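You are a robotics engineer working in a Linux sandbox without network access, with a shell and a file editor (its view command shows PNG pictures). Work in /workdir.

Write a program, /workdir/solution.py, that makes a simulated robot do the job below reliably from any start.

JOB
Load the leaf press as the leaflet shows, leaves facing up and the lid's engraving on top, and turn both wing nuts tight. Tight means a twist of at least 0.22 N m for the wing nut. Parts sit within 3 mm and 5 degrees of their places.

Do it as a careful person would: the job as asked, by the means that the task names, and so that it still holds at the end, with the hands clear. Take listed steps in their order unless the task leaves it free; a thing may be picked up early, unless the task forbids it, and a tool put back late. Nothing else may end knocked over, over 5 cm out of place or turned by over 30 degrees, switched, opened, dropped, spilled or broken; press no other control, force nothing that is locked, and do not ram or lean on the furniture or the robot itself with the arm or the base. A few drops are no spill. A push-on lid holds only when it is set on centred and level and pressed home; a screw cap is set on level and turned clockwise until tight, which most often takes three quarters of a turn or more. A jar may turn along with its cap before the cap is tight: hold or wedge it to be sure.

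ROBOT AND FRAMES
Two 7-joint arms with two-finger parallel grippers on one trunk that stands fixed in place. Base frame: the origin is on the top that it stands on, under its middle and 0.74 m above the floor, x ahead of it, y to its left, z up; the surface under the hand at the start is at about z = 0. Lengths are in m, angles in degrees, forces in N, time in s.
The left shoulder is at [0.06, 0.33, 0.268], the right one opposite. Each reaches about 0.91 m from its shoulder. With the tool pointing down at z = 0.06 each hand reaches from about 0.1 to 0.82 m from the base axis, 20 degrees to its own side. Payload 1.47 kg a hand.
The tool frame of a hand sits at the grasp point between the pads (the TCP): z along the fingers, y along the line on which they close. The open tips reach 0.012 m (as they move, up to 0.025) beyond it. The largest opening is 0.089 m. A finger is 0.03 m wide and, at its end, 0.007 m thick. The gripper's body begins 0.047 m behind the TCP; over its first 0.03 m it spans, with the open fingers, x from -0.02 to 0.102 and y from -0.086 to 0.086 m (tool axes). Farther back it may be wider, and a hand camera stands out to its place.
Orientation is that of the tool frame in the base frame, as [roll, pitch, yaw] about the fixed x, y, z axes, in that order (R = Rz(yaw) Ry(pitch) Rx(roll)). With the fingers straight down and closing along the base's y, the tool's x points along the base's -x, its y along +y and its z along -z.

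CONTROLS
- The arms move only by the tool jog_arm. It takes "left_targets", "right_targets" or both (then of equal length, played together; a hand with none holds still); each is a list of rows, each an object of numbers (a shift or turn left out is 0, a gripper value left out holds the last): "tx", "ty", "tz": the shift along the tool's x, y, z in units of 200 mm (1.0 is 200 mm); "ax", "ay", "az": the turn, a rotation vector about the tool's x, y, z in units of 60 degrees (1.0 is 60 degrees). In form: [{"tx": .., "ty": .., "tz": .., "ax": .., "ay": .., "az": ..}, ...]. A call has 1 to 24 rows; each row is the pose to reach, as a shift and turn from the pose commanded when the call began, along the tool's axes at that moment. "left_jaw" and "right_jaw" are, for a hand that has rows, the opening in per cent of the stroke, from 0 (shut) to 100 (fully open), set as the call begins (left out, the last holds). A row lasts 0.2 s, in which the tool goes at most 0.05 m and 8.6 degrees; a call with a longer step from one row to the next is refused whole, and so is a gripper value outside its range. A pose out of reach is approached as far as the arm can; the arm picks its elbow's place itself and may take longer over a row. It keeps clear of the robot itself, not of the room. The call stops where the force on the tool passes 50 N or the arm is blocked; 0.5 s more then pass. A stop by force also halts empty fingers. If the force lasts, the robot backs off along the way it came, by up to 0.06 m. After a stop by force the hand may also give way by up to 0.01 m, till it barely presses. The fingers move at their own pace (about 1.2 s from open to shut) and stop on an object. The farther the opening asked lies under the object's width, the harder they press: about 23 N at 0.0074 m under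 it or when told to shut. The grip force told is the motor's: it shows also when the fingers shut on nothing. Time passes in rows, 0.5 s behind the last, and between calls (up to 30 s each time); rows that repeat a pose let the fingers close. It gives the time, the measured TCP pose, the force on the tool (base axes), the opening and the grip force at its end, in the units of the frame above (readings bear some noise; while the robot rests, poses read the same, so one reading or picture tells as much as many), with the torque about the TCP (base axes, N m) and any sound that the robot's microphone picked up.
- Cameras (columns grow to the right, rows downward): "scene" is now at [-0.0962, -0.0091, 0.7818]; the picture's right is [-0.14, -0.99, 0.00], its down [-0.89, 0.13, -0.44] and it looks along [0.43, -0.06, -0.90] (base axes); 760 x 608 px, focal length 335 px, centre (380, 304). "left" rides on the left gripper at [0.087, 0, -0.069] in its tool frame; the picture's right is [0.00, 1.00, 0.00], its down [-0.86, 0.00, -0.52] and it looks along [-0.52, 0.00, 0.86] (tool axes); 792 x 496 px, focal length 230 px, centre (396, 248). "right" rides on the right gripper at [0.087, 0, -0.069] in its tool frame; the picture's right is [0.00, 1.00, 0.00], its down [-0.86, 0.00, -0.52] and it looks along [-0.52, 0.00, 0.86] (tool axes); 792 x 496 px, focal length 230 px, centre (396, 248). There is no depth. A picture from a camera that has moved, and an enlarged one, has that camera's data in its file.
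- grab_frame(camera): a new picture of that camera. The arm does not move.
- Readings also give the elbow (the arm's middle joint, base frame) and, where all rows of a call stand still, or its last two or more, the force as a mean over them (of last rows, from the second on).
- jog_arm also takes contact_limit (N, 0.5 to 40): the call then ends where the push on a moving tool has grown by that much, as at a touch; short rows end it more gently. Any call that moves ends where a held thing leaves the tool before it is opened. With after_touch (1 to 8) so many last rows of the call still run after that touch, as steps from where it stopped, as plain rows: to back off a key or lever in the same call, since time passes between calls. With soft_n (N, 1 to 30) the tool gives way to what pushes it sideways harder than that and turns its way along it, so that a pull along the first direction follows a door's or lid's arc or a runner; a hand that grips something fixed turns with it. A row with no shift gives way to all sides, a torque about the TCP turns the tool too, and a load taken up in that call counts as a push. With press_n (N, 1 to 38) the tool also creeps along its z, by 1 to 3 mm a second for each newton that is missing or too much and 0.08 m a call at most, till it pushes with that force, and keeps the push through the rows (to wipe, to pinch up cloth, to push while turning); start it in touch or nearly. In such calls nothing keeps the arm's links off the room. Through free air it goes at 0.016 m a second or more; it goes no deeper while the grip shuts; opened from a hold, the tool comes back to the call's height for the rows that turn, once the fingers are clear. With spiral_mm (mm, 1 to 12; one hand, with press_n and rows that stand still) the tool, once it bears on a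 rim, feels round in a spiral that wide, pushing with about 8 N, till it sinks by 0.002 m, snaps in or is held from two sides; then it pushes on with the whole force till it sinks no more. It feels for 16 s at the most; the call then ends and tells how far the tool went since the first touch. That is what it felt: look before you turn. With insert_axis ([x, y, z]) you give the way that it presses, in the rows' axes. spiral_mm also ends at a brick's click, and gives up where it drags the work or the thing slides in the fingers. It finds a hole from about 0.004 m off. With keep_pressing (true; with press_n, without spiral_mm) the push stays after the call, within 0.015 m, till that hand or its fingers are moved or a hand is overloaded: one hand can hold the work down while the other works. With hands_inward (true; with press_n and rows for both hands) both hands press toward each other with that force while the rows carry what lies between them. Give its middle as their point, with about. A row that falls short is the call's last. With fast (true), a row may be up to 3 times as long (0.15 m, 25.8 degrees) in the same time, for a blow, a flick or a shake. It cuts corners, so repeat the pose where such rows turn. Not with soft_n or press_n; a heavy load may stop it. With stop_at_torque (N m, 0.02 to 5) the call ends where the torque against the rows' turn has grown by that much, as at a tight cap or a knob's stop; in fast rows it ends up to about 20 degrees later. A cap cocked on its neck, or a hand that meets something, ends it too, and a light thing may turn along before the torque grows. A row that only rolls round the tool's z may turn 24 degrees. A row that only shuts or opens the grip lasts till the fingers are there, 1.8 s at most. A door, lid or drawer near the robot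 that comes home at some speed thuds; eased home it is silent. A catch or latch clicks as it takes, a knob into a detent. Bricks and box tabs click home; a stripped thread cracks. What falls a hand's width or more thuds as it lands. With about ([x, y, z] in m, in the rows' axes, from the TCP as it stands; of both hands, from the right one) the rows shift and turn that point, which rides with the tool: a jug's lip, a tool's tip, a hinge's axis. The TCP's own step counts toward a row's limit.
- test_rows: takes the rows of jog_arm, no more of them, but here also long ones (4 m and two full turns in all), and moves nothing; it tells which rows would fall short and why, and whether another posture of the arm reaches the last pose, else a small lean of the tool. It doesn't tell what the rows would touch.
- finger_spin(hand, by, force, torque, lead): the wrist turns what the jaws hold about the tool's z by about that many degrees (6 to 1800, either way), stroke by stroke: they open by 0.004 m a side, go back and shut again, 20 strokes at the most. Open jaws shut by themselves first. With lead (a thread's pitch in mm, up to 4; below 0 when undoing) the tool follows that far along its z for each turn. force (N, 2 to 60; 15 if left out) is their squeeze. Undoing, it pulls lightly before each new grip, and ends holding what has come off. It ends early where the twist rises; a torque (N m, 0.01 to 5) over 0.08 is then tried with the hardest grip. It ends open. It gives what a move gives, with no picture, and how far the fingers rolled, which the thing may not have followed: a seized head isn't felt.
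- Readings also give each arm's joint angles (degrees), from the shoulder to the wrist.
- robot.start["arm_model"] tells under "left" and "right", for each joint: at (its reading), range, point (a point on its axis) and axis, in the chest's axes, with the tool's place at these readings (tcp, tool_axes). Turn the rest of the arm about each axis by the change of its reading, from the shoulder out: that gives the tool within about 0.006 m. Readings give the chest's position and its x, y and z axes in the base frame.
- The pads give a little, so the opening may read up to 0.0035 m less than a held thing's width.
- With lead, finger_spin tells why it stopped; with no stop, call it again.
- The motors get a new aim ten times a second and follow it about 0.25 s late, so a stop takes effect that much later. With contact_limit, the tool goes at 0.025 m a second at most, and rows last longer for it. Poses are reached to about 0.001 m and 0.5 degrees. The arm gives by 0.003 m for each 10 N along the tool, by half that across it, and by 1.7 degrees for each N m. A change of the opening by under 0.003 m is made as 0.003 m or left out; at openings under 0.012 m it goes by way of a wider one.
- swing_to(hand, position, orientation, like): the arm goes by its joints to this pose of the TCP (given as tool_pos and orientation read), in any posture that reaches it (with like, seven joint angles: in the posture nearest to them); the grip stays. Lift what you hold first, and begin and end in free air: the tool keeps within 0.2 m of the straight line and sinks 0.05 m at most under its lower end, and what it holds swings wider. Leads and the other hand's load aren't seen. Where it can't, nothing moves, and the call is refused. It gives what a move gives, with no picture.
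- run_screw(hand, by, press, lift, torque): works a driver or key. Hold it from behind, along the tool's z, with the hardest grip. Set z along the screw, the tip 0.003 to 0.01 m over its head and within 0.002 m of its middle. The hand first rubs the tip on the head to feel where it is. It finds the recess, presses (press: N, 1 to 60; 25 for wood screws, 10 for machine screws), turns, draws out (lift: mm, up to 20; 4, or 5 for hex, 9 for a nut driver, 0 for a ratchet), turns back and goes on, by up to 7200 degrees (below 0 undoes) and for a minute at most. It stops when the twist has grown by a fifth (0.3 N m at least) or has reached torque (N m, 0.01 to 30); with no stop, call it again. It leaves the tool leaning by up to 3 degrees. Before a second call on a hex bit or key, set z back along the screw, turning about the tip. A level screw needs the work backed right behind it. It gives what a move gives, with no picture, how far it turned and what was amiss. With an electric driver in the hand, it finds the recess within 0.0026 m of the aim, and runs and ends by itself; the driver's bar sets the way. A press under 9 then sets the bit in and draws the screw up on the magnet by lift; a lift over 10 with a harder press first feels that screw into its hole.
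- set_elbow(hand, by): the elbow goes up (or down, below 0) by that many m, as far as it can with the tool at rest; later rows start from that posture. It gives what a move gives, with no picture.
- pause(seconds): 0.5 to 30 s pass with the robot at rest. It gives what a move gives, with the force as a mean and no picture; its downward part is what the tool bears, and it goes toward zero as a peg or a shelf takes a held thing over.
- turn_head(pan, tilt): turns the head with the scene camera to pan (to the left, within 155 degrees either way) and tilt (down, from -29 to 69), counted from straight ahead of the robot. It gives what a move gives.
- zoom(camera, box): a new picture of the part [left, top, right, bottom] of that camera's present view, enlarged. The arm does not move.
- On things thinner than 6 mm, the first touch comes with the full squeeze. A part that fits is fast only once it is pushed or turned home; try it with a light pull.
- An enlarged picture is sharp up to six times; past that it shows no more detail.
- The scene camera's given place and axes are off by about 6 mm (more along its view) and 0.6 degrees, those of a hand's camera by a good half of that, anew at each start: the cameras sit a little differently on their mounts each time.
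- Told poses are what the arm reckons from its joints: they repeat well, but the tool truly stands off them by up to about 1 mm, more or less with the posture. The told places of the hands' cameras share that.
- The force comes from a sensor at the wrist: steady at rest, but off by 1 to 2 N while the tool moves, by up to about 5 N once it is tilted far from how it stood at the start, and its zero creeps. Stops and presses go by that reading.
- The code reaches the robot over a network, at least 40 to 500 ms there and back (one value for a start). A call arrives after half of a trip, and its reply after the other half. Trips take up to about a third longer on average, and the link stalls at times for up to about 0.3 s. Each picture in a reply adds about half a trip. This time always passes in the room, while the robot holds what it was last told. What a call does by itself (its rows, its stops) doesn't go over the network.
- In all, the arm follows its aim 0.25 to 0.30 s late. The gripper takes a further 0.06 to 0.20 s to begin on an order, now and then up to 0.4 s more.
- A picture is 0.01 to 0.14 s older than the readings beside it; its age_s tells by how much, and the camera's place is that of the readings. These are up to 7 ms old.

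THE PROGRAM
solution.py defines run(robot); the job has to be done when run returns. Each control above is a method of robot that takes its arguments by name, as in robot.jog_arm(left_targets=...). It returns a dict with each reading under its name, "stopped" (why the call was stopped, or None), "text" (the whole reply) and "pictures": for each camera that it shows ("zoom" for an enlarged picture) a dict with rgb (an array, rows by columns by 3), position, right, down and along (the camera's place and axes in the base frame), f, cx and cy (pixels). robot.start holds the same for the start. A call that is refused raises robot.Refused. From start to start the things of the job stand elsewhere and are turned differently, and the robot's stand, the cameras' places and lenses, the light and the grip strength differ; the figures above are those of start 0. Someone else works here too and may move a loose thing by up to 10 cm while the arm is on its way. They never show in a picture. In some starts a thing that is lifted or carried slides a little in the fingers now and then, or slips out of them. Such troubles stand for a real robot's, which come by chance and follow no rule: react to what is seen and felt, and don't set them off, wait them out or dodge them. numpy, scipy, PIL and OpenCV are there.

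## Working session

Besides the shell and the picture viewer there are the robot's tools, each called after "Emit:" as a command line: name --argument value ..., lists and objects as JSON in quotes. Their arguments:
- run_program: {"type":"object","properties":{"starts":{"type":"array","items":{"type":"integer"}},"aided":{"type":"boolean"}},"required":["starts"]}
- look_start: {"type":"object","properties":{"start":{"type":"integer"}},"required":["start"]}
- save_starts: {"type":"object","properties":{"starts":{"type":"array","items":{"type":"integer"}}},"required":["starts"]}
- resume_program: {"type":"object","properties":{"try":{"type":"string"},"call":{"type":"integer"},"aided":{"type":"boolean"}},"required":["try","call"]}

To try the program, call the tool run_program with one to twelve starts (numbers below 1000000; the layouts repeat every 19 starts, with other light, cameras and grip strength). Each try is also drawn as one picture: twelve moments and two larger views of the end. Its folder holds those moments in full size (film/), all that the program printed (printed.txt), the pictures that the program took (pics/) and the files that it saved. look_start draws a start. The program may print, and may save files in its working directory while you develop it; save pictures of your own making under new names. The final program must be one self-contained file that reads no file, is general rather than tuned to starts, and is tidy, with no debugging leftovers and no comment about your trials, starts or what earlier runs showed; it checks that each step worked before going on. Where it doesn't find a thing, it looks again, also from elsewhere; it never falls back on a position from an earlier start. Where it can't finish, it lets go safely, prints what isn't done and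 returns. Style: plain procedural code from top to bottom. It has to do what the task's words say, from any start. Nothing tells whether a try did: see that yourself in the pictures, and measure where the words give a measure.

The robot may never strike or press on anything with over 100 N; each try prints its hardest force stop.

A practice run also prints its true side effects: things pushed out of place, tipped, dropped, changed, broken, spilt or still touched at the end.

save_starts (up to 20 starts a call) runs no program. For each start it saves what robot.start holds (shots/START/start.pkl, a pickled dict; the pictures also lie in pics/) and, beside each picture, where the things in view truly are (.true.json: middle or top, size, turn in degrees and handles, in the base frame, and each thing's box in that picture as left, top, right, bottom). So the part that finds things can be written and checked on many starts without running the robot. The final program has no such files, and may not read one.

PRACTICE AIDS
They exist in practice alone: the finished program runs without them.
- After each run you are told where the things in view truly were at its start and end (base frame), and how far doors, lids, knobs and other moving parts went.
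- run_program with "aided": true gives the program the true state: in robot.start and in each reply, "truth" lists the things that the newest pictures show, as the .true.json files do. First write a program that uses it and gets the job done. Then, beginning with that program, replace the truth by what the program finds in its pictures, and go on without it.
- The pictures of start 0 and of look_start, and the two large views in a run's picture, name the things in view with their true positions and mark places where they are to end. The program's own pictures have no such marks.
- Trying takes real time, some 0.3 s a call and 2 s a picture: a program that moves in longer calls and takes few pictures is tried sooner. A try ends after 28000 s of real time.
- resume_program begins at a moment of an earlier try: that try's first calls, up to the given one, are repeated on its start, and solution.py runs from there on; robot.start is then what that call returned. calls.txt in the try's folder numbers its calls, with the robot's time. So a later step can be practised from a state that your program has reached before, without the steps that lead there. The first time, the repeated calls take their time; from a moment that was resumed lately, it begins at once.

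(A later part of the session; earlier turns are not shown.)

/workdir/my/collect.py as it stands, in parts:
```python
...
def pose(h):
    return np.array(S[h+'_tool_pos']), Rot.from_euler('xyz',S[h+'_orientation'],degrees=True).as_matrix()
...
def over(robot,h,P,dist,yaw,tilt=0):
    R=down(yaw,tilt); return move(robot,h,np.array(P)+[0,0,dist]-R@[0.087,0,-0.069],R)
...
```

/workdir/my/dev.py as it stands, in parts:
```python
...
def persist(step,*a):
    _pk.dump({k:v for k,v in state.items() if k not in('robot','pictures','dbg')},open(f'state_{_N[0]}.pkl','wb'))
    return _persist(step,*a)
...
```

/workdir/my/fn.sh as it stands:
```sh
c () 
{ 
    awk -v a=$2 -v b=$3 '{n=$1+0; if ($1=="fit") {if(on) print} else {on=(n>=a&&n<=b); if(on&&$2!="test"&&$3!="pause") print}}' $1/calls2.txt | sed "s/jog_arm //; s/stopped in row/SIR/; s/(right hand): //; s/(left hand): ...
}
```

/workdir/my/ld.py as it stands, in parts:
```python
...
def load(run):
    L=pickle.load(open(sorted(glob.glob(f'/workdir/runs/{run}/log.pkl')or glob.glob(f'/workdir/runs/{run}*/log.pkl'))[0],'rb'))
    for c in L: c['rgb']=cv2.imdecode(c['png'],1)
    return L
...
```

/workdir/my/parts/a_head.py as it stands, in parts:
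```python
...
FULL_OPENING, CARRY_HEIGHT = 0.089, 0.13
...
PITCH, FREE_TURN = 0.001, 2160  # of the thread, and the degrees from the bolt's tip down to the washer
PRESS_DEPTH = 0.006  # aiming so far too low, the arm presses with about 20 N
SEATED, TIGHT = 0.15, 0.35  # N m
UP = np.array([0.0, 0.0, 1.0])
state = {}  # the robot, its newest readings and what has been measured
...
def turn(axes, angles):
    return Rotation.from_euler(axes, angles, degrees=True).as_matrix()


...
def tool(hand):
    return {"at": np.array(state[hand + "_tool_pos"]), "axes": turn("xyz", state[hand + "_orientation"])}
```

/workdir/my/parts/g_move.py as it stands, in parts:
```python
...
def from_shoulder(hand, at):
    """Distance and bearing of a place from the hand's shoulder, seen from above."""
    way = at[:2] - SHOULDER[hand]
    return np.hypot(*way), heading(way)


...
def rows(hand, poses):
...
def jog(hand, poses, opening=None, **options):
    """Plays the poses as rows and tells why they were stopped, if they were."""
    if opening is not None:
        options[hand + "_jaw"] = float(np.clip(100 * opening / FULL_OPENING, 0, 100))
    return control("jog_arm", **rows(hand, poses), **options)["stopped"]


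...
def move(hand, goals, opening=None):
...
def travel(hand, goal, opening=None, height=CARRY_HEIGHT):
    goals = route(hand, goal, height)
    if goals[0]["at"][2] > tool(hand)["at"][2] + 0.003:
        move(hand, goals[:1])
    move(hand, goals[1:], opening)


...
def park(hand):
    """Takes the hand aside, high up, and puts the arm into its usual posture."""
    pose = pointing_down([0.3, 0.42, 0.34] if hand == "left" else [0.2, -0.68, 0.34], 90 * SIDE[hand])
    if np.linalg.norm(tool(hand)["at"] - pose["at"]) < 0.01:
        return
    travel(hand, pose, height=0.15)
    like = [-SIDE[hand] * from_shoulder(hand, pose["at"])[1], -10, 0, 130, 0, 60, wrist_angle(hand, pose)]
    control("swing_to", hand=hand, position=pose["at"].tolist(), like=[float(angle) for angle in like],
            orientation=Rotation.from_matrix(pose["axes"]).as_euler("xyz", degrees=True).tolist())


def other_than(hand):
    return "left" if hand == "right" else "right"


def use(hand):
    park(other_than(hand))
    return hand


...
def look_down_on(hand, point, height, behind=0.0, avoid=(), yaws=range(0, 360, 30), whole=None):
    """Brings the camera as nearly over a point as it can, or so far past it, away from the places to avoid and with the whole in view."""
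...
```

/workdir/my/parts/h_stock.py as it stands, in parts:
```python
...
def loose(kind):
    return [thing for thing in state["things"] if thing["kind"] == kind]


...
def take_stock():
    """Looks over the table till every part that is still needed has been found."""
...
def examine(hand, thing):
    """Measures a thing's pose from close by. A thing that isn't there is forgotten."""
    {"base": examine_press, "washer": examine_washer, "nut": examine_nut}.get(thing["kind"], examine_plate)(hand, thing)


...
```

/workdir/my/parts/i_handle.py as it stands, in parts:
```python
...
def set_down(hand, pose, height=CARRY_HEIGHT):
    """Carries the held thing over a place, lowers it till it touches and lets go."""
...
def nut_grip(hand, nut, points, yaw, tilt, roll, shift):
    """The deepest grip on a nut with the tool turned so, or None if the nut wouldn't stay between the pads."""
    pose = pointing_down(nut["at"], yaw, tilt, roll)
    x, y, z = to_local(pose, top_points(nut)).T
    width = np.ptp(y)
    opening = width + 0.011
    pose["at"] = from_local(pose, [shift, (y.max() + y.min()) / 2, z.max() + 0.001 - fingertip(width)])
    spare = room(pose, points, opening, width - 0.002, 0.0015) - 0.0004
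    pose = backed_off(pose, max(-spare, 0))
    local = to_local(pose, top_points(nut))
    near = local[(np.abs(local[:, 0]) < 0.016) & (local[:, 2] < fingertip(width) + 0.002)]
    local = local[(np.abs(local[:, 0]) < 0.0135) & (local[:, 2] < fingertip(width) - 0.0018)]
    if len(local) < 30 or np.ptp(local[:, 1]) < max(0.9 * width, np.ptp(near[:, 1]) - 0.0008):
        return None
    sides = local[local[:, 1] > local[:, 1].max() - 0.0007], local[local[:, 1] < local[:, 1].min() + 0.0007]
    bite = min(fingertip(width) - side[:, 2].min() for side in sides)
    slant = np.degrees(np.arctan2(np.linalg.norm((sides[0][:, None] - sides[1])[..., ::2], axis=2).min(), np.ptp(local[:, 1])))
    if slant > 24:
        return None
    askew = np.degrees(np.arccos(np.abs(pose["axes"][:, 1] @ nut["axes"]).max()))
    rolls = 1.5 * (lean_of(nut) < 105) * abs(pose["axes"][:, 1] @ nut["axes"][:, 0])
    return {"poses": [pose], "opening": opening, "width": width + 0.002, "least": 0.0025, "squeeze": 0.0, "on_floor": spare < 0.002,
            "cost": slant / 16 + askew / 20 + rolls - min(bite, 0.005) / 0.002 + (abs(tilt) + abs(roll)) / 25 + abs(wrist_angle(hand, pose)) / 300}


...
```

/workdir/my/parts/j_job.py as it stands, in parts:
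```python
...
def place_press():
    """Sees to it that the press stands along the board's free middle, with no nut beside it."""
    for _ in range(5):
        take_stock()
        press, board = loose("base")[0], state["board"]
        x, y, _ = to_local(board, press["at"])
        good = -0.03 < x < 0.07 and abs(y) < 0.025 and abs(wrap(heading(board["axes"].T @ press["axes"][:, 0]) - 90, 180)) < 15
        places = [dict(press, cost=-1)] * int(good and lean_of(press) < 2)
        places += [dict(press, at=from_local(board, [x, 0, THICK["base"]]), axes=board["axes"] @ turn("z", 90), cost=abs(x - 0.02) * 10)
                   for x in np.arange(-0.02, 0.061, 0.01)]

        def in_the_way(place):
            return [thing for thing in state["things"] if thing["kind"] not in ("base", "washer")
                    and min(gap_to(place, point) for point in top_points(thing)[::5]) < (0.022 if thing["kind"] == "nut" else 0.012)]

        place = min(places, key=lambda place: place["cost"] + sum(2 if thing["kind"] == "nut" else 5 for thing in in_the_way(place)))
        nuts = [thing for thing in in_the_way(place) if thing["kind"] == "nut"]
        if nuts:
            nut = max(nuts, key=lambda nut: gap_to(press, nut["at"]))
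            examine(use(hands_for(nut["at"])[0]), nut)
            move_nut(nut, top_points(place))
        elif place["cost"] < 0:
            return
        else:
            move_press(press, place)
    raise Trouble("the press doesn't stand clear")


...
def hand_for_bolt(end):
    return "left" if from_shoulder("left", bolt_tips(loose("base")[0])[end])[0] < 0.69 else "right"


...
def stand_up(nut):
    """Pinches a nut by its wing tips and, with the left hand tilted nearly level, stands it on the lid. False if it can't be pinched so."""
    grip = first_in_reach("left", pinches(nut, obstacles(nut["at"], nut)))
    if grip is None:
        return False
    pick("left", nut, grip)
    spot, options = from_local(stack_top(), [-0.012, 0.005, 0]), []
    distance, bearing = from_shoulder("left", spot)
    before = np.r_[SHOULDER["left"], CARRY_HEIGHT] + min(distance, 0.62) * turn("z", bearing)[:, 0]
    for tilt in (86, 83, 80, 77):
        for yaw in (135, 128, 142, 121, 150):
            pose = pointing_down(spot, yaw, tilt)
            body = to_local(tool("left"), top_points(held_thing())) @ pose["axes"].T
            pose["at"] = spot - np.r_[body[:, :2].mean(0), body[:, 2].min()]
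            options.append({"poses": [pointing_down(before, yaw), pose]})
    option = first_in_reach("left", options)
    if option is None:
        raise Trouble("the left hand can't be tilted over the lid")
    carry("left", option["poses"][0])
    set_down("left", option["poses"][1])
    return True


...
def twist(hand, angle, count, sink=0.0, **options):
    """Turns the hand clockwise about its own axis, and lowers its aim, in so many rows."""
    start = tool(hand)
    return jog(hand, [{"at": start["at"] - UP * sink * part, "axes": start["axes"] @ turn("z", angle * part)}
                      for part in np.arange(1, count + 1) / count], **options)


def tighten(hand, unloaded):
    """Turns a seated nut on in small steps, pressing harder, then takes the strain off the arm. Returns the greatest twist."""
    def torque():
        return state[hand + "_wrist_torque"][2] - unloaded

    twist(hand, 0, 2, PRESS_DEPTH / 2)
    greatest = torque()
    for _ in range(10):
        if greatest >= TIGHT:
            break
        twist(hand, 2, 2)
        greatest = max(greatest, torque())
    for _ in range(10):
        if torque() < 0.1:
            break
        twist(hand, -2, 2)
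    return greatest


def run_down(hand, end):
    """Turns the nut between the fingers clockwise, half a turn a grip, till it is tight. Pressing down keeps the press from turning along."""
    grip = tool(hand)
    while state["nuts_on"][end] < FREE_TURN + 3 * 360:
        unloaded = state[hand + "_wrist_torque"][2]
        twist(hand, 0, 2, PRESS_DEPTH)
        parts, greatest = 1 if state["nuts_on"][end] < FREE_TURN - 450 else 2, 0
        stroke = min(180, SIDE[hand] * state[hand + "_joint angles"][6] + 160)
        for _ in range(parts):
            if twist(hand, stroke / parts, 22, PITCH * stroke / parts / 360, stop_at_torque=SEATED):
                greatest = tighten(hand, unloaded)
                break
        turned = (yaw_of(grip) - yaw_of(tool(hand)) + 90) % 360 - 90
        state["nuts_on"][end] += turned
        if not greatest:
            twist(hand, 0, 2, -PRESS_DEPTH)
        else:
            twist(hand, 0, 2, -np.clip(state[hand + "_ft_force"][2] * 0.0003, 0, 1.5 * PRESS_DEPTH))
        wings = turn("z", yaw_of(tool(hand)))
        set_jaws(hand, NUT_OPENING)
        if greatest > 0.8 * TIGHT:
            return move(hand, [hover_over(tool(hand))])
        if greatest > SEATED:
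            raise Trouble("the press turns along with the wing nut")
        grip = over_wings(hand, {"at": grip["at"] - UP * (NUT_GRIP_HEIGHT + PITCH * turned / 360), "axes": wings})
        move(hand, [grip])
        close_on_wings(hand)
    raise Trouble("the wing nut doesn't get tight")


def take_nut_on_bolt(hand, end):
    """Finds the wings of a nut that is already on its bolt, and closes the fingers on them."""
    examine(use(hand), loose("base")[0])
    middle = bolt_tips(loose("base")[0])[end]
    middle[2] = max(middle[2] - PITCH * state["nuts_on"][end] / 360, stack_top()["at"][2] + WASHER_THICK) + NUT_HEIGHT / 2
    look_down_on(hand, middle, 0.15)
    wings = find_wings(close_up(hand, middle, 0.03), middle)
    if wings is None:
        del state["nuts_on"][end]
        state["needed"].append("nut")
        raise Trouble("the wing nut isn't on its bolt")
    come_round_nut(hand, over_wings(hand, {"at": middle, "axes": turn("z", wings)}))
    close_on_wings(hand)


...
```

View /workdir/runs/019_start0/film.png

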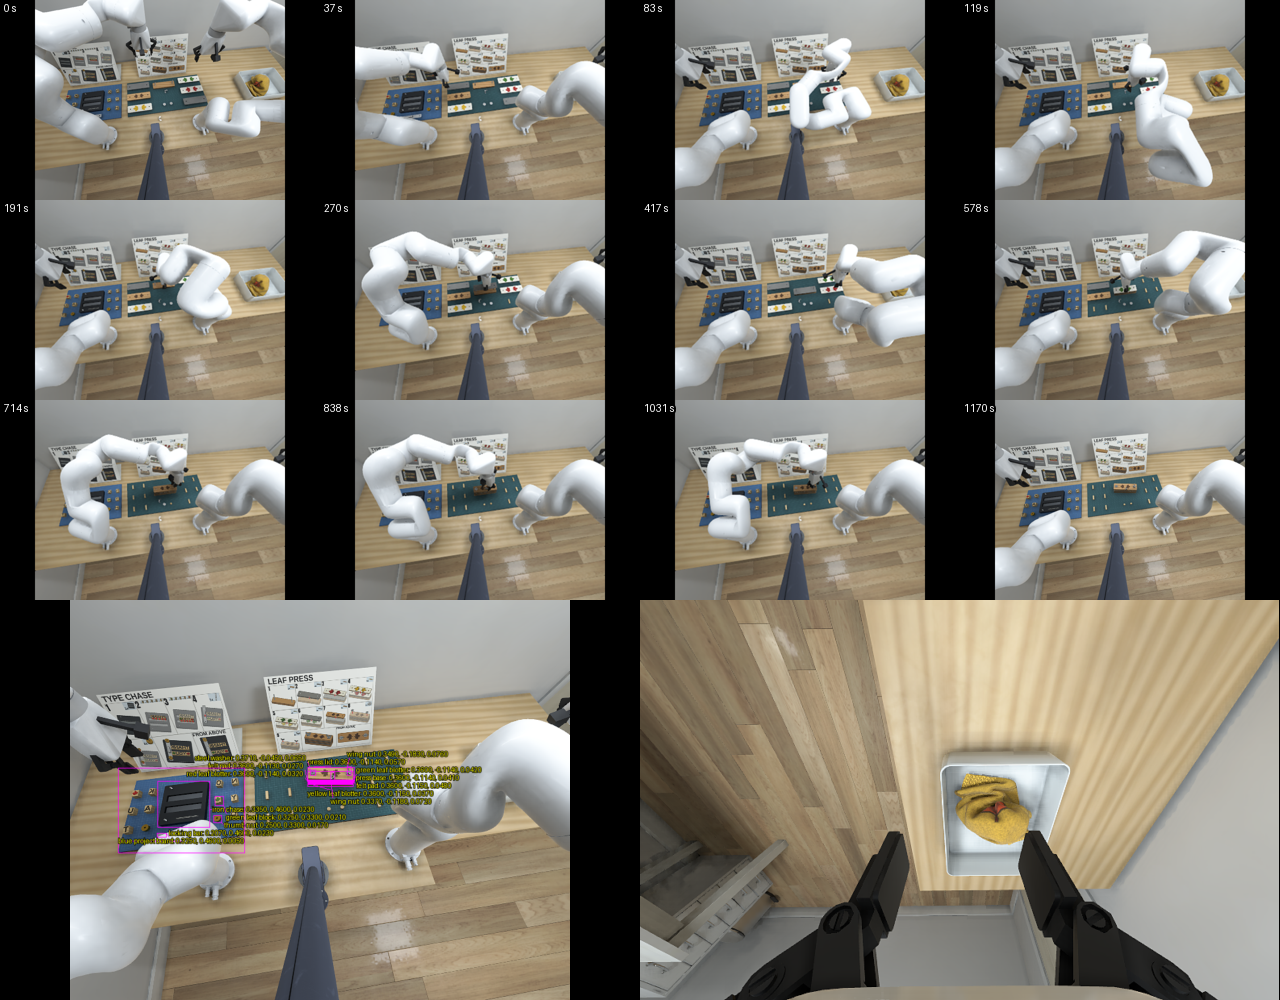

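```bash
cd /workdir/runs; . ../my/fn.sh; c 019_start0 571 602 | cut -c1-170; echo ...; c 019_start0 655 674; echo; c 019_start0 733 770; grep " test " 019_start0/calls2.txt | sed -n '/^741/,/^743/p' | cut -c1-300
```

```text
572 834.1 left n7 {'left_jaw': 51} [336.9,-117.2,130.1] [179.7,0.0,-44.7] F[-0.1,0.0,0.2] T-0.01 o0.0463 g0.1 J[2,34,64,110,-35,59,38]  
573 836.1 left n2 {cl: 6} [337.6,-118.4,105.5] [179.7,0.0,-45.2] F[0.2,0.0,0.6] T0.0 o0.0463 g0.0 J[4,36,61,111,-38,56,38]  
574 837.9 left n6 {cl: 3} [337.8,-118.3,99.3] [179.7,0.0,-45.2] F[-0.1,0.3,0.4] T-0.01 o0.0463 g0.0 J[5,36,61,111,-38,56,39]  
575 839.4 left n1 {'left_jaw': 35} [337.8,-118.3,99.4] [-179.9,0.3,-45.2] F[0.0,0.3,0.0] T0.0 o0.0351 g17.4 J[5,37,61,111,-39,56,39]  
576 840.6 left n1 {'left_jaw': 51} [337.8,-118.3,99.3] [-179.9,0.3,-45.2] F[-0.1,0.1,0.2] T-0.01 o0.046 g0.1 J[5,37,61,111,-39,56,39]  
577 842.8 left n8 {} [338.0,-118.2,99.4] [-179.8,0.0,44.9] F[0.2,0.6,0.4] T-0.01 o0.046 g0.1 J[18,27,44,112,-24,50,120]  
578 844.9 left n1 {'left_jaw': 0} [338.1,-118.2,99.3] [-179.8,0.0,44.8] F[0.2,0.6,0.4] T-0.01 o0.0031 g19.8 J[18,27,44,112,-24,50,120]  
580 846.2 left n3 {} [337.5,-118.7,130.2] [-179.8,0.0,44.8] F[0.2,0.3,0.2] T0.0 o0.0031 g20.4 J[15,24,48,111,-22,54,118]  
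581 850.3 left n17 {} [303.8,-105.9,154.6] [179.9,-0.2,-59.9] F[-0.1,0.2,0.2] T-0.01 o0.0031 g20.3 J[-4,28,72,116,-32,59,23]  
584 855.5 left n15 {} [348.3,-180.1,121.3] [179.9,-0.3,29.3] F[0.4,0.1,0.2] T0.0 o0.0031 g20.2 J[26,36,43,96,-28,60,107]  
585 857.0 left n4 {} [348.5,-180.3,113.3] [-179.8,0.1,29.3] F[-0.1,-0.3,0.3] T0.0 o0.0031 g20.8 J[26,37,42,96,-28,59,107]  
587 860.6 left n9 {cl: 3} [347.8,-180.3,108.7] [-179.8,-0.1,29.2] F[-0.1,-0.2,0.8] T-0.01 o0.0031 g20.9 J[27,37,42,96,-28,58,108] SIR 9 force
588 861.8 left n3 {} [347.6,-180.1,112.0] [-179.8,0.1,29.2] F[0.0,0.7,-2.1] T-0.01 o0.0031 g20.1 J[26,37,42,96,-28,59,107]  
590 864.2 left n3 {} [347.7,-180.6,110.4] [-179.9,0.0,29.2] F[-0.4,-2.5,-0.5] T-0.02 o0.0031 g20.1 J[27,37,42,96,-28,58,107]  
591 865.3 left n2 {} [347.7,-181.5,108.7] [-179.9,-0.1,29.2] F[-2.4,1.7,8.2] T0.02 o0.0031 g20.6 J[27,37,42,96,-28,58,108]  
592 870.3 left n22 {'stop_at_torque': 0.15} [348.0,-182.0,108.0] [179.9,-0.1,-150.4] F[0.1,1.0,9.0] T0.03 o0.0031 g20.5 J[11,54,69,93,-53,71,-59]  
593 871.4 left n2 {} [347.7,-181.1,108.2] [179.6,-0.1,-150.4] F[-0.4,-1.2,-0.7] T0.01 o0.0031 g20.9 J[11,54,69,93,-53,71,-59]  
594 872.8 left n1 {'left_jaw': 51} [347.9,-180.5,109.6] [179.9,0.2,-150.4] F[0.1,-0.1,0.1] T0.0 o0.046 g0.1 J[11,54,69,94,-53,71,-59]  
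595 875.8 left n12 {} [348.3,-180.5,110.1] [-179.9,0.3,29.5] F[-0.2,0.4,0.1] T-0.01 o0.046 g0.1 J[27,36,41,96,-27,58,107]  
596 877.5 left n1 {'left_jaw': 0} [348.2,-180.6,109.9] [-179.9,0.3,29.4] F[-0.2,-0.1,0.3] T0.0 o0.0031 g20.0 J[27,36,41,96,-27,58,107]  
597 878.5 left n2 {} [348.3,-180.8,109.8] [-180.0,0.3,29.4] F[-2.3,5.4,10.8] T-0.01 o0.0031 g20.7 J[27,36,41,96,-27,58,107]  
598 883.5 left n22 {'stop_at_torque': 0.15} [347.6,-181.7,109.0] [-179.6,-0.2,-150.3] F[-1.6,3.4,10.6] T0.03 o0.0031 g20.6 J[10,54,69,94,-54,70,-59]  
599 884.6 left n2 {} [347.6,-181.6,109.1] [-179.6,-0.2,-150.3] F[0.0,-2.5,0.5] T0.02 o0.0031 g19.9 J[10,54,69,94,-53,70,-59]  
600 886.0 left n1 {'left_jaw': 51} [347.9,-180.8,109.0] [-180.0,0.1,-150.3] F[0.1,-0.2,0.4] T-0.01 o0.046 g0.1 J[11,54,69,94,-53,71,-59]  
601 889.3 left n13 {} [347.6,-180.5,109.4] [179.8,0.0,29.4] F[0.1,0.0,0.4] T0.0 o0.046 g0.2 J[26,37,42,96,-28,58,108]  
602 890.9 left n1 {'left_jaw': 0} [347.9,-180.6,109.7] [-179.9,0.4,29.4] F[-0.3,-0.9,0.5] T-0.01 o0.0031 g20.4 J[26,37,42,96,-28,58,107]  
...
655 1012.9 left n1 {'left_jaw': 51} [347.8,-180.4,105.1] [-179.9,0.0,-150.4] F[0.0,-0.2,0.6] T-0.01 o0.046 g0.0 J[10,55,69,94,-54,71,-59]  
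656 1016.2 left n13 {} [347.3,-181.1,105.0] [180.0,0.0,29.5] F[0.0,0.2,0.4] T-0.01 o0.046 g0.1 J[26,38,43,96,-29,58,108]  
657 1017.8 left n1 {'left_jaw': 0} [347.3,-181.2,105.0] [180.0,0.0,29.5] F[0.1,-0.2,0.7] T0.01 o0.0031 g19.9 J[26,38,43,96,-29,58,108]  
658 1018.9 left n2 {} [347.4,-181.4,104.8] [180.0,0.1,29.5] F[-2.3,5.1,11.4] T0.0 o0.0031 g20.3 J[26,38,43,96,-29,58,108]  
659 1023.9 left n22 {'stop_at_torque': 0.15} [347.7,-181.2,104.6] [-179.9,-0.3,-60.4] F[-0.6,1.2,10.5] T0.03 o0.0031 g20.2 J[16,46,58,95,-43,64,26]  
660 1029.0 left n22 {'stop_at_torque': 0.15} [348.0,-181.5,104.1] [-179.9,0.0,-150.3] F[0.1,-0.3,7.9] T0.03 o0.0031 g20.5 J[11,56,70,94,-55,71,-58]  
661 1030.0 left n2 {} [347.4,-181.1,104.7] [180.0,0.0,-150.4] F[0.0,-2.8,0.7] T-0.02 o0.0031 g20.3 J[11,55,70,94,-55,71,-58]  
662 1031.4 left n1 {'left_jaw': 51} [347.8,-180.0,104.8] [179.9,0.0,-150.4] F[-0.4,0.1,0.6] T-0.01 o0.046 g0.0 J[10,55,70,94,-55,71,-59]  
663 1034.7 left n13 {} [347.2,-180.7,104.6] [180.0,0.0,29.3] F[-0.3,0.2,0.5] T-0.01 o0.046 g0.1 J[26,38,43,96,-29,58,108]  
664 1036.3 left n1 {'left_jaw': 0} [347.2,-180.7,104.6] [180.0,0.0,29.4] F[-0.6,0.0,0.7] T0.04 o0.0031 g20.5 J[26,38,43,96,-29,58,108]  
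665 1037.3 left n2 {} [347.3,-181.3,103.6] [180.0,0.0,29.4] F[-2.4,5.1,9.9] T0.02 o0.0031 g20.2 J[26,38,43,96,-29,58,108]  
666 1039.7 left n22 {'stop_at_torque': 0.15} [348.4,-182.2,104.0] [179.8,-0.1,0.2] F[0.1,0.4,1.6] T-0.12 o0.0031 g20.2 J[23,40,47,96,-33,59,81] SIR 9 the torque grew by the am
667 1040.7 left n2 {} [348.3,-182.2,103.7] [179.8,-0.1,0.2] F[-0.3,2.4,6.2] T-0.08 o0.0031 g20.7 J[23,40,46,96,-33,59,81]  
668 1041.8 left n2 {} [348.3,-182.3,103.7] [179.7,-0.1,-0.9] F[0.4,1.3,6.5] T0.2 o0.0031 g20.7 J[23,40,47,96,-33,59,80]  
669 1042.8 left n2 {} [348.5,-182.6,103.6] [179.6,-0.1,-2.7] F[0.3,1.3,6.2] T0.34 o0.0036 g20.0 J[23,40,47,96,-33,59,78]  
670 1043.8 left n2 {} [348.5,-182.8,103.5] [179.6,-0.2,-4.5] F[0.5,-1.0,5.1] T0.41 o0.0036 g20.1 J[23,40,47,96,-33,59,77]  
671 1044.9 left n2 {} [348.3,-182.8,103.5] [179.6,-0.3,-3.7] F[1.4,-0.7,5.1] T-0.01 o0.0031 g20.6 J[23,40,47,96,-33,59,77]  
672 1045.9 left n2 {} [348.3,-182.8,103.6] [179.7,-0.2,-3.7] F[0.3,-0.5,4.3] T0.01 o0.0031 g20.3 J[23,40,47,96,-33,59,77]  
673 1047.6 left n1 {'left_jaw': 51} [348.0,-181.6,102.1] [179.7,-0.2,-3.7] F[-0.3,0.1,0.8] T-0.01 o0.046 g0.1 J[23,40,47,96,-33,58,77]  
674 1048.8 left n3 {} [347.9,-182.2,132.2] [179.8,-0.1,-3.7] F[0.0,0.1,0.4] T-0.02 o0.046 g0.1 J[23,37,48,94,-31,62,76]  

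734 1132.2 left n7 {'left_jaw': 51} [337.9,-118.5,129.6] [-179.9,0.3,-46.6] F[-0.3,-0.4,0.4] T-0.01 o0.0468 g0.0 J[-97,-61,120,64,-130,-80,164]  
735 1133.8 left n1 {cl: 6} [338.1,-118.8,105.2] [179.7,0.0,-46.6] F[0.1,-0.2,0.6] T-0.01 o0.0468 g0.1 J[-96,-62,120,67,-128,-77,162]  
736 1135.6 left n6 {cl: 3} [338.0,-118.7,100.6] [179.7,0.0,-46.6] F[-0.1,-0.2,0.9] T-0.01 o0.0468 g0.1 J[-96,-62,120,68,-128,-77,162]  
737 1137.0 left n1 {'left_jaw': 35} [338.0,-119.0,100.5] [179.7,0.0,-46.5] F[0.0,-0.1,0.8] T-0.01 o0.0348 g17.3 J[-96,-62,120,68,-128,-77,162]  
738 1138.0 left n1 {'left_jaw': 51} [338.0,-119.0,100.5] [179.7,0.0,-46.5] F[0.1,-0.2,1.0] T-0.01 o0.046 g0.0 J[-96,-62,120,68,-128,-77,162]  
739 1139.3 left n8 {} [337.5,-118.6,99.8] [179.7,-0.2,-23.2] F[-0.1,-0.4,0.7] T-0.02 o0.046 g0.0 J[-90,-82,87,72,-96,-95,175]  
740 1140.9 left n1 {'left_jaw': 0} [337.7,-118.4,99.7] [179.7,-0.2,-22.8] F[0.4,-0.7,0.9] T-0.01 o0.0031 g20.8 J[-90,-82,87,72,-96,-95,176]  
767 1144.3 left n3 {} [337.6,-116.0,119.9] [179.5,-0.4,-23.1] F[-0.1,0.1,0.2] T-0.02 o0.0031 g20.6 J[-90,-79,88,71,-99,-95,175]  
768 1145.2 left n3 {} [337.5,-116.3,123.8] [179.4,-0.5,-23.3] F[-0.2,0.0,0.6] T-0.02 o0.0031 g20.6 J[-90,-79,88,71,-99,-95,175]  
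769 1146.4 left n3 {} [337.0,-115.6,129.8] [179.4,-0.5,-23.3] F[0.0,-0.1,0.6] T-0.02 o0.0031 g20.6 J[-90,-78,88,71,-100,-95,175]  
770 1147.3 left n4 {} [337.1,-115.5,129.7] [179.4,-0.5,-23.3] F[0.1,0.2,0.3] T-0.01 o0.0031 g20.9 J[-90,-78,88,71,-100,-95,175]  
741 test left left hand would fall short: row 1 (row 1: joint 6, 7 at its end (1 is at the shoulder); short by 0.011 m and 0.0 degrees; another posture of the arm reaches the last pose)
742 test left left hand would fall short: row 1 (row 1: joint 6, 7 at its end (1 is at the shoulder); short by 0.011 m and 0.0 degrees; another posture of the arm reaches the last pose)
743 test left left hand would fall short: row 1 (row 1: joint 6, 7 at its end (1 is at the shoulder); short by 0.011 m and 0.0 degrees; another posture of the arm reaches the last pose)
```

```bash
cd /workdir/runs; . ../my/fn.sh; c 019_start0 545 570 | sed 's/ F\[.*T-\?[0-9.]* / /' ; echo;  c 019_start0 675 732 | sed 's/ F\[.*T-\?[0-9.]* / /'; cd ../my; python - <<'E'
import pickle
L=pickle.load(open('/workdir/runs/019_start0/log.pkl','rb'))
for c in L:
    if c['call'] in (583,686,732):
        for u in c['truth'] or []:
            if 'base' in u['name'] or 'nut' in u['name']: print(c['call'],u)
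E
```

```text
546 791.1 left n15 {'left_jaw': 52} [264.8,-65.0,128.9] [-180.0,0.3,-113.4] o0.0468 g0.0 J[4,6,59,130,-8,47,-45]  
547 795.3 left n3 {cl: 6} [265.0,-65.5,41.8] [179.9,-0.1,-113.5] o0.0468 g0.0 J[13,22,49,133,-29,36,-30]  
548 797.9 left n10 {cl: 3} [265.6,-64.8,32.0] [179.9,-0.1,-113.5] o0.0468 g0.2 J[14,24,47,133,-31,35,-29]  
549 799.7 left n1 {'left_jaw': 0} [265.3,-65.1,33.5] [-180.0,0.0,-113.5] o0.0356 g22.6 J[14,23,47,133,-30,35,-29]  
551 801.4 left n5 {} [265.8,-65.4,128.1] [-180.0,0.0,-113.4] o0.0356 g22.1 J[2,7,62,130,-9,46,-44]  
552 804.8 left n14 {} [341.9,-122.3,130.1] [-180.0,0.2,-45.1] o0.0356 g22.3 J[21,23,41,110,-19,54,26]  
553 808.6 left n15 {} [330.8,-109.2,129.9] [177.2,-85.8,-42.4] o0.0356 g22.5 J[38,17,28,152,-159,76,168]  
554 810.7 left n1 {cl: 6} [330.1,-110.0,92.8] [-178.2,-86.2,-46.5] o0.0356 g22.1 J[40,26,26,150,-161,84,167]  
555 813.8 left n15 {cl: 3} [329.8,-110.1,84.5] [-178.3,-86.2,-46.3] o0.0356 g22.6 J[40,28,26,149,-161,86,167] SIR 12 force
556 814.8 left n2 {} [329.8,-110.2,84.6] [-178.3,-86.2,-46.4] o0.0356 g22.5 J[40,28,26,149,-161,86,167]  
557 816.0 left n1 {'left_jaw': 52} [329.8,-110.2,84.5] [-178.3,-86.2,-46.4] o0.0463 g0.0 J[40,28,26,149,-161,86,167]  
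558 817.5 left n4 {} [329.9,-110.3,134.8] [-178.4,-86.2,-46.3] o0.0463 g0.2 J[38,16,29,152,-158,76,167]  
560 822.2 left n15 {} [299.0,-48.7,251.4] [179.9,-0.2,-60.0] o0.0463 g0.0 J[-35,30,105,117,-30,74,22]  
564 825.7 left n6 {} [360.4,-111.2,251.0] [180.0,0.1,-60.0] o0.0463 g0.1 J[-5,32,77,97,-32,77,18]  
568 829.6 left n8 {} [329.8,-19.2,251.3] [-179.6,0.0,-30.0] o0.0463 g0.1 J[-48,23,109,119,-23,71,41]  

676 1052.6 left n15 {} [125.2,46.6,188.3] [-180.0,0.1,-89.9] o0.046 g0.1 J[-49,50,133,152,-36,72,19]  
680 1056.2 left n6 {} [188.3,-15.8,188.4] [-180.0,0.1,-89.9] o0.046 g0.1 J[-41,38,118,138,-36,67,10]  
684 1059.9 left n7 {} [176.9,66.0,187.8] [-179.8,-0.1,-60.0] o0.046 g0.1 J[-62,50,134,152,-36,71,38]  
688 1064.6 left n7 {'left_jaw': 22} [128.6,-56.0,130.6] [179.5,-0.1,-84.5] o0.02 g0.0 J[-26,23,106,140,-28,50,17]  
689 1068.7 left n3 {cl: 6} [128.8,-55.2,43.7] [180.0,0.0,-84.4] o0.02 g0.2 J[9,18,68,144,-31,33,18]  
690 1070.0 left n3 {cl: 3} [128.8,-55.6,36.7] [180.0,0.0,-84.4] o0.02 g0.1 J[12,19,65,144,-34,33,20]  
691 1072.8 left n13 {cl: 3} [129.4,-61.8,30.5] [180.0,0.0,-84.4] o0.02 g0.1 J[15,21,61,142,-36,33,22] SIR 11 force
692 1074.5 left n5 {} [129.9,-61.6,129.7] [180.0,0.0,-84.4] o0.02 g0.0 J[-27,17,108,140,-22,48,13]  
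694 1076.7 left n7 {} [125.6,47.4,188.4] [-179.9,0.3,-89.8] o0.02 g0.1 J[-52,49,135,152,-34,71,18]  
698 1080.2 left n6 {} [188.4,-15.2,188.9] [179.9,-0.1,-89.9] o0.02 g0.1 J[-44,36,120,139,-34,65,8]  
702 1084.0 left n7 {} [176.5,66.5,187.8] [-179.8,-0.1,-60.1] o0.02 g0.0 J[-64,49,136,153,-34,70,36]  
706 1088.8 left n7 {'left_jaw': 52} [128.9,-52.0,130.6] [179.9,-0.3,-83.2] o0.046 g0.0 J[-31,20,112,142,-24,48,15]  
707 1093.4 left n3 {cl: 6} [128.6,-51.3,31.6] [-180.0,0.4,-83.2] o0.046 g0.1 J[15,18,61,144,-31,31,19]  
708 1096.0 left n11 {cl: 3} [128.6,-51.3,23.3] [-180.0,0.3,-83.2] o0.046 g0.0 J[18,19,58,144,-34,30,21] SIR 10 force
709 1097.4 left n4 {} [128.4,-51.1,25.5] [180.0,0.4,-83.2] o0.046 g0.0 J[17,19,59,144,-33,30,21]  
710 1098.7 left n1 {'left_jaw': 0} [128.4,-51.3,26.5] [180.0,0.3,-83.2] o0.0356 g23.5 J[17,18,59,144,-33,30,20]  
712 1100.5 left n5 {} [128.6,-51.2,129.6] [180.0,0.3,-83.2] o0.0356 g22.9 J[-32,18,113,141,-22,48,14]  
713 1103.0 left n9 {} [342.4,-122.9,130.2] [180.0,-0.1,-45.2] o0.0356 g23.2 J[12,28,53,109,-27,56,31]  
714 1106.7 left n15 {} [328.9,-107.9,130.0] [-177.8,-85.9,-47.0] o0.0356 g22.8 J[26,19,39,152,-160,78,164]  
715 1109.0 left n1 {cl: 6} [328.0,-108.6,91.9] [176.9,-86.2,-41.8] o0.0356 g23.0 J[29,29,36,151,-164,86,163]  
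716 1112.0 left n15 {cl: 3} [328.1,-108.9,84.3] [176.9,-86.2,-41.8] o0.0356 g22.4 J[29,32,35,150,-165,88,163] SIR 12 force
717 1113.3 left n2 {} [328.1,-108.8,84.2] [176.9,-86.2,-41.8] o0.0356 g22.9 J[29,32,35,150,-165,88,163]  
718 1114.5 left n1 {'left_jaw': 52} [328.1,-108.8,84.2] [176.8,-86.2,-41.7] o0.0468 g0.0 J[29,32,35,150,-165,88,163]  
719 1115.9 left n4 {} [327.8,-107.9,134.7] [176.8,-86.2,-41.7] o0.0468 g0.0 J[26,18,40,153,-160,78,165]  
721 1120.0 left n15 {} [298.8,-50.1,251.2] [180.0,0.0,-60.4] o0.0468 g0.1 J[-80,-48,100,83,-133,-88,142]  
725 1123.5 left n6 {} [391.5,-48.3,251.0] [-179.9,-0.1,-59.9] o0.0468 g0.1 J[-103,-55,107,60,-128,-94,140]  
730 1127.3 left n7 {} [266.9,-143.1,251.8] [-179.9,0.0,-59.9] o0.0468 g0.1 J[-93,-54,119,50,-134,-94,165]  
583 {'name': 'press base', 'centre': [0.348, -0.11, 0.041], 'size': [0.18, 0.054, 0.064], 'yaw': 91.0, 'tilt': 0, 'foot_top_z': [0.009, 0.073]}
583 {'name': 'wing nut', 'centre': [0.304, -0.106, 0.127], 'size': [0.036, 0.014, 0.019], 'yaw': -60.0, 'tilt': 0, 'foot_top_z': [0.118, 0.137]}
583 {'name': 'wing nut', 'centre': [0.128, -0.04, 0.007], 'size': [0.036, 0.014, 0.019], 'yaw': 7.0, 'tilt': 90, 'foot_top_z': [0.0, 0.014]}
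686 {'name': 'press base', 'centre': [0.36, -0.114, 0.041], 'size': [0.18, 0.054, 0.064], 'yaw': 80.0, 'tilt': 0, 'foot_top_z': [0.009, 0.073]}
686 {'name': 'wing nut', 'centre': [0.349, -0.183, 0.076], 'size': [0.036, 0.014, 0.019], 'yaw': -4.0, 'tilt': 0, 'foot_top_z': [0.066, 0.085]}
686 {'name': 'wing nut', 'centre': [0.128, -0.04, 0.007], 'size': [0.036, 0.014, 0.019], 'yaw': 7.0, 'tilt': 90, 'foot_top_z': [0.0, 0.014]}
686 {'name': 'thumb nut', 'centre': [0.25, 0.33, 0.017], 'size': [0.026, 0.026, 0.016], 'yaw': 90.0, 'tilt': 0, 'foot_top_z': [0.009, 0.025]}
732 {'name': 'press base', 'centre': [0.36, -0.114, 0.041], 'size': [0.18, 0.054, 0.064], 'yaw': 80.0, 'tilt': 0, 'foot_top_z': [0.009, 0.073]}
732 {'name': 'wing nut', 'centre': [0.349, -0.183, 0.076], 'size': [0.036, 0.014, 0.019], 'yaw': -4.0, 'tilt': 0, 'foot_top_z': [0.066, 0.085]}
732 {'name': 'wing nut', 'centre': [0.338, -0.119, 0.072], 'size': [0.036, 0.014, 0.019], 'yaw': 43.0, 'tilt': 0, 'foot_top_z': [0.063, 0.082]}
```

```bash
cd /workdir/my; python - <<'E'
def sub(p,a,b):
    p='parts/'+p; s=open(p).read(); assert s.count(a)==1,(p,a,s.count(a)); open(p,'w').write(s.replace(a,b))
sub('g_move.py','''    travel(hand, pose, height=0.15)
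    like''','''    try:
        travel(hand, pose, height=0.15)
    except Trouble:
        if tool(hand)["at"][2] < CARRY_HEIGHT - 0.005:
            raise
    like''')
sub('g_move.py','''    park(other_than(hand))
    return hand
''','''    """Gets the other hand out of the way, and this one out of a posture with its wrist flipped over."""
    park(other_than(hand))
    if state[hand + "_joint angles"][5] < 0:
        park(hand)
    return hand
''')
sub('i_handle.py','''np.arccos(np.abs(pose["axes"][:, 1] @ nut["axes"]).max()))''','''np.arccos(min(np.abs(pose["axes"][:, 1] @ nut["axes"]).max(), 1)))''')
sub('j_job.py','''    set_down("left", option["poses"][1])
    return True''','''    set_down("left", option["poses"][1])
    move("left", option["poses"][:1])
    return True''')
sub('j_job.py','''    take_stock()
    hand = hand_for_bolt(end)
    if end in state["nuts_on"]:''','''    take_stock()
    examine(use(hand_for_bolt(end)), loose("base")[0])
    hand = hand_for_bolt(end)
    if end in state["nuts_on"]:''')
sub('j_job.py','''    examine(use(hand), loose("base")[0])
    middle = bolt_tips''','''    middle = bolt_tips''')
sub('j_job.py','''    look_down_on(hand, middle, 0.15)
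    wings''','''    look_down_on(use(hand), middle, 0.15)
    wings''')
sub('j_job.py','''    """Turns the hand clockwise about its own axis, and lowers its aim, in so many rows."""
    start = tool(hand)
    return jog(hand, [{"at": start["at"] - UP * sink * part,''','''    """Turns the hand clockwise about its own axis, and lowers its aim, in so many rows. A loaded arm stretches, so the aim draws in a little."""
    start = tool(hand)
    way = -UP - 0.15 * turn("z", from_shoulder(hand, start["at"])[1])[:, 0]
    return jog(hand, [{"at": start["at"] + way * sink * part,''')
sub('j_job.py','''    twist(hand, 0, 2, PRESS_DEPTH / 2)
''','''    twist(hand, 0, 2, PRESS_DEPTH * 2)
''')
sub('j_job.py','''        twist(hand, 0, 2, PRESS_DEPTH)
        parts, greatest = 1 if state["nuts_on"][end] < FREE_TURN - 450 else 2, 0
''','''        parts, greatest = 1 if state["nuts_on"][end] < FREE_TURN - 300 else 2, 0
        twist(hand, 0, 2, parts * PRESS_DEPTH)
''')
sub('j_job.py','''            twist(hand, 0, 2, -PRESS_DEPTH)
        else:
            twist(hand, 0, 2, -np.clip(state[hand + "_ft_force"][2] * 0.0003, 0, 1.5 * PRESS_DEPTH))
''','''            twist(hand, 0, 2, -parts * PRESS_DEPTH)
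''')
sub('j_job.py','''        twist(hand, -2, 2)
    return greatest''','''        twist(hand, -2, 2)
    twist(hand, 0, 2, -PRESS_DEPTH * 2)
    return greatest''')
sub('a_head.py','about 20 N','about 10 N')
E
cat > x2.py <<'E'

_m=_main
def _main(robot):
    global park
    _p=park
    def steps():
        pass
    _m(robot)
    for end in (0,1):
        persist(load_nut,end)
    park('left')
E
./build.sh dev.py res.py x2.py
```

```text
1804 ../solution.py
```

Emit:
resume_program --try "017_start0" --call 532 --aided true

```text
start 0: the program ran to its end; ended at 1440 s after 370 calls; force stops 0; side effects: none; picture: runs/020_start0/film.png
truly, at the start (base frame, m): press base middle [0.406, -0.109, 0.041], turned 90.0 degrees; felt pad middle [0.421, 0.1, 0.024], turned -89.0 degrees; red leaf blotter middle [0.327, -0.325, 0.024], turned -89.0 degrees; yellow leaf blotter middle [0.225, 0.098, 0.024], turned -89.0 degrees; green leaf blotter middle [0.425, -0.324, 0.024], turned -89.0 degrees; felt pad middle [0.229, -0.326, 0.024], turned -89.0 degrees; press lid middle [0.323, 0.099, 0.027], turned -89.0 degrees; steel washer middle [0.23, -0.088, 0.02], turned -89.0 degrees; steel washer middle [0.231, -0.14, 0.02], turned -89.0 degrees; wing nut middle [0.345, -0.117, 0.016], turned -36.0 degrees; wing nut middle [0.128, -0.04, 0.007], turned 7.0 degrees; leaf press leaflet middle [0.618, -0.121, 0.133], turned -91.0 degrees; teal project board middle [0.325, -0.113, 0.011], turned -89.0 degrees; letter n block middle [0.4, 0.268, 0.021], turned -84.0 degrees; letter y block middle [0.325, 0.268, 0.021], turned -84.0 degrees; letter o block middle [0.4, 0.33, 0.021], turned -95.0 degrees
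truly, at the end (base frame, m): press base middle [0.349, -0.112, 0.041], turned 73.0 degrees; felt pad middle [0.349, -0.113, 0.048], turned -108.0 degrees; red leaf blotter middle [0.349, -0.112, 0.032], turned -107.0 degrees; yellow leaf blotter middle [0.349, -0.113, 0.037], turned -107.0 degrees; green leaf blotter middle [0.348, -0.112, 0.042], turned -107.0 degrees; felt pad middle [0.349, -0.111, 0.027], turned -107.0 degrees; press lid middle [0.349, -0.112, 0.057], turned -107.0 degrees; steel washer middle [0.369, -0.046, 0.065], turned -100.0 degrees; wing nut middle [0.328, -0.179, 0.076], turned -16.0 degrees; wing nut middle [0.37, -0.045, 0.076], turned -2.0 degrees; iron chase middle [0.335, 0.46, 0.023], turned -90.0 degrees; green leaf block middle [0.325, 0.33, 0.021], turned -84.0 degrees; locking bar middle [0.207, 0.46, 0.023], turned 0.0 degrees; thumb nut middle [0.25, 0.33, 0.017], turned 90.0 degrees; blue project board middle [0.325, 0.46, 0.005], turned -90.0 degrees; letter o block middle [0.4, 0.33, 0.021], turned -95.0 degrees
DONE
```

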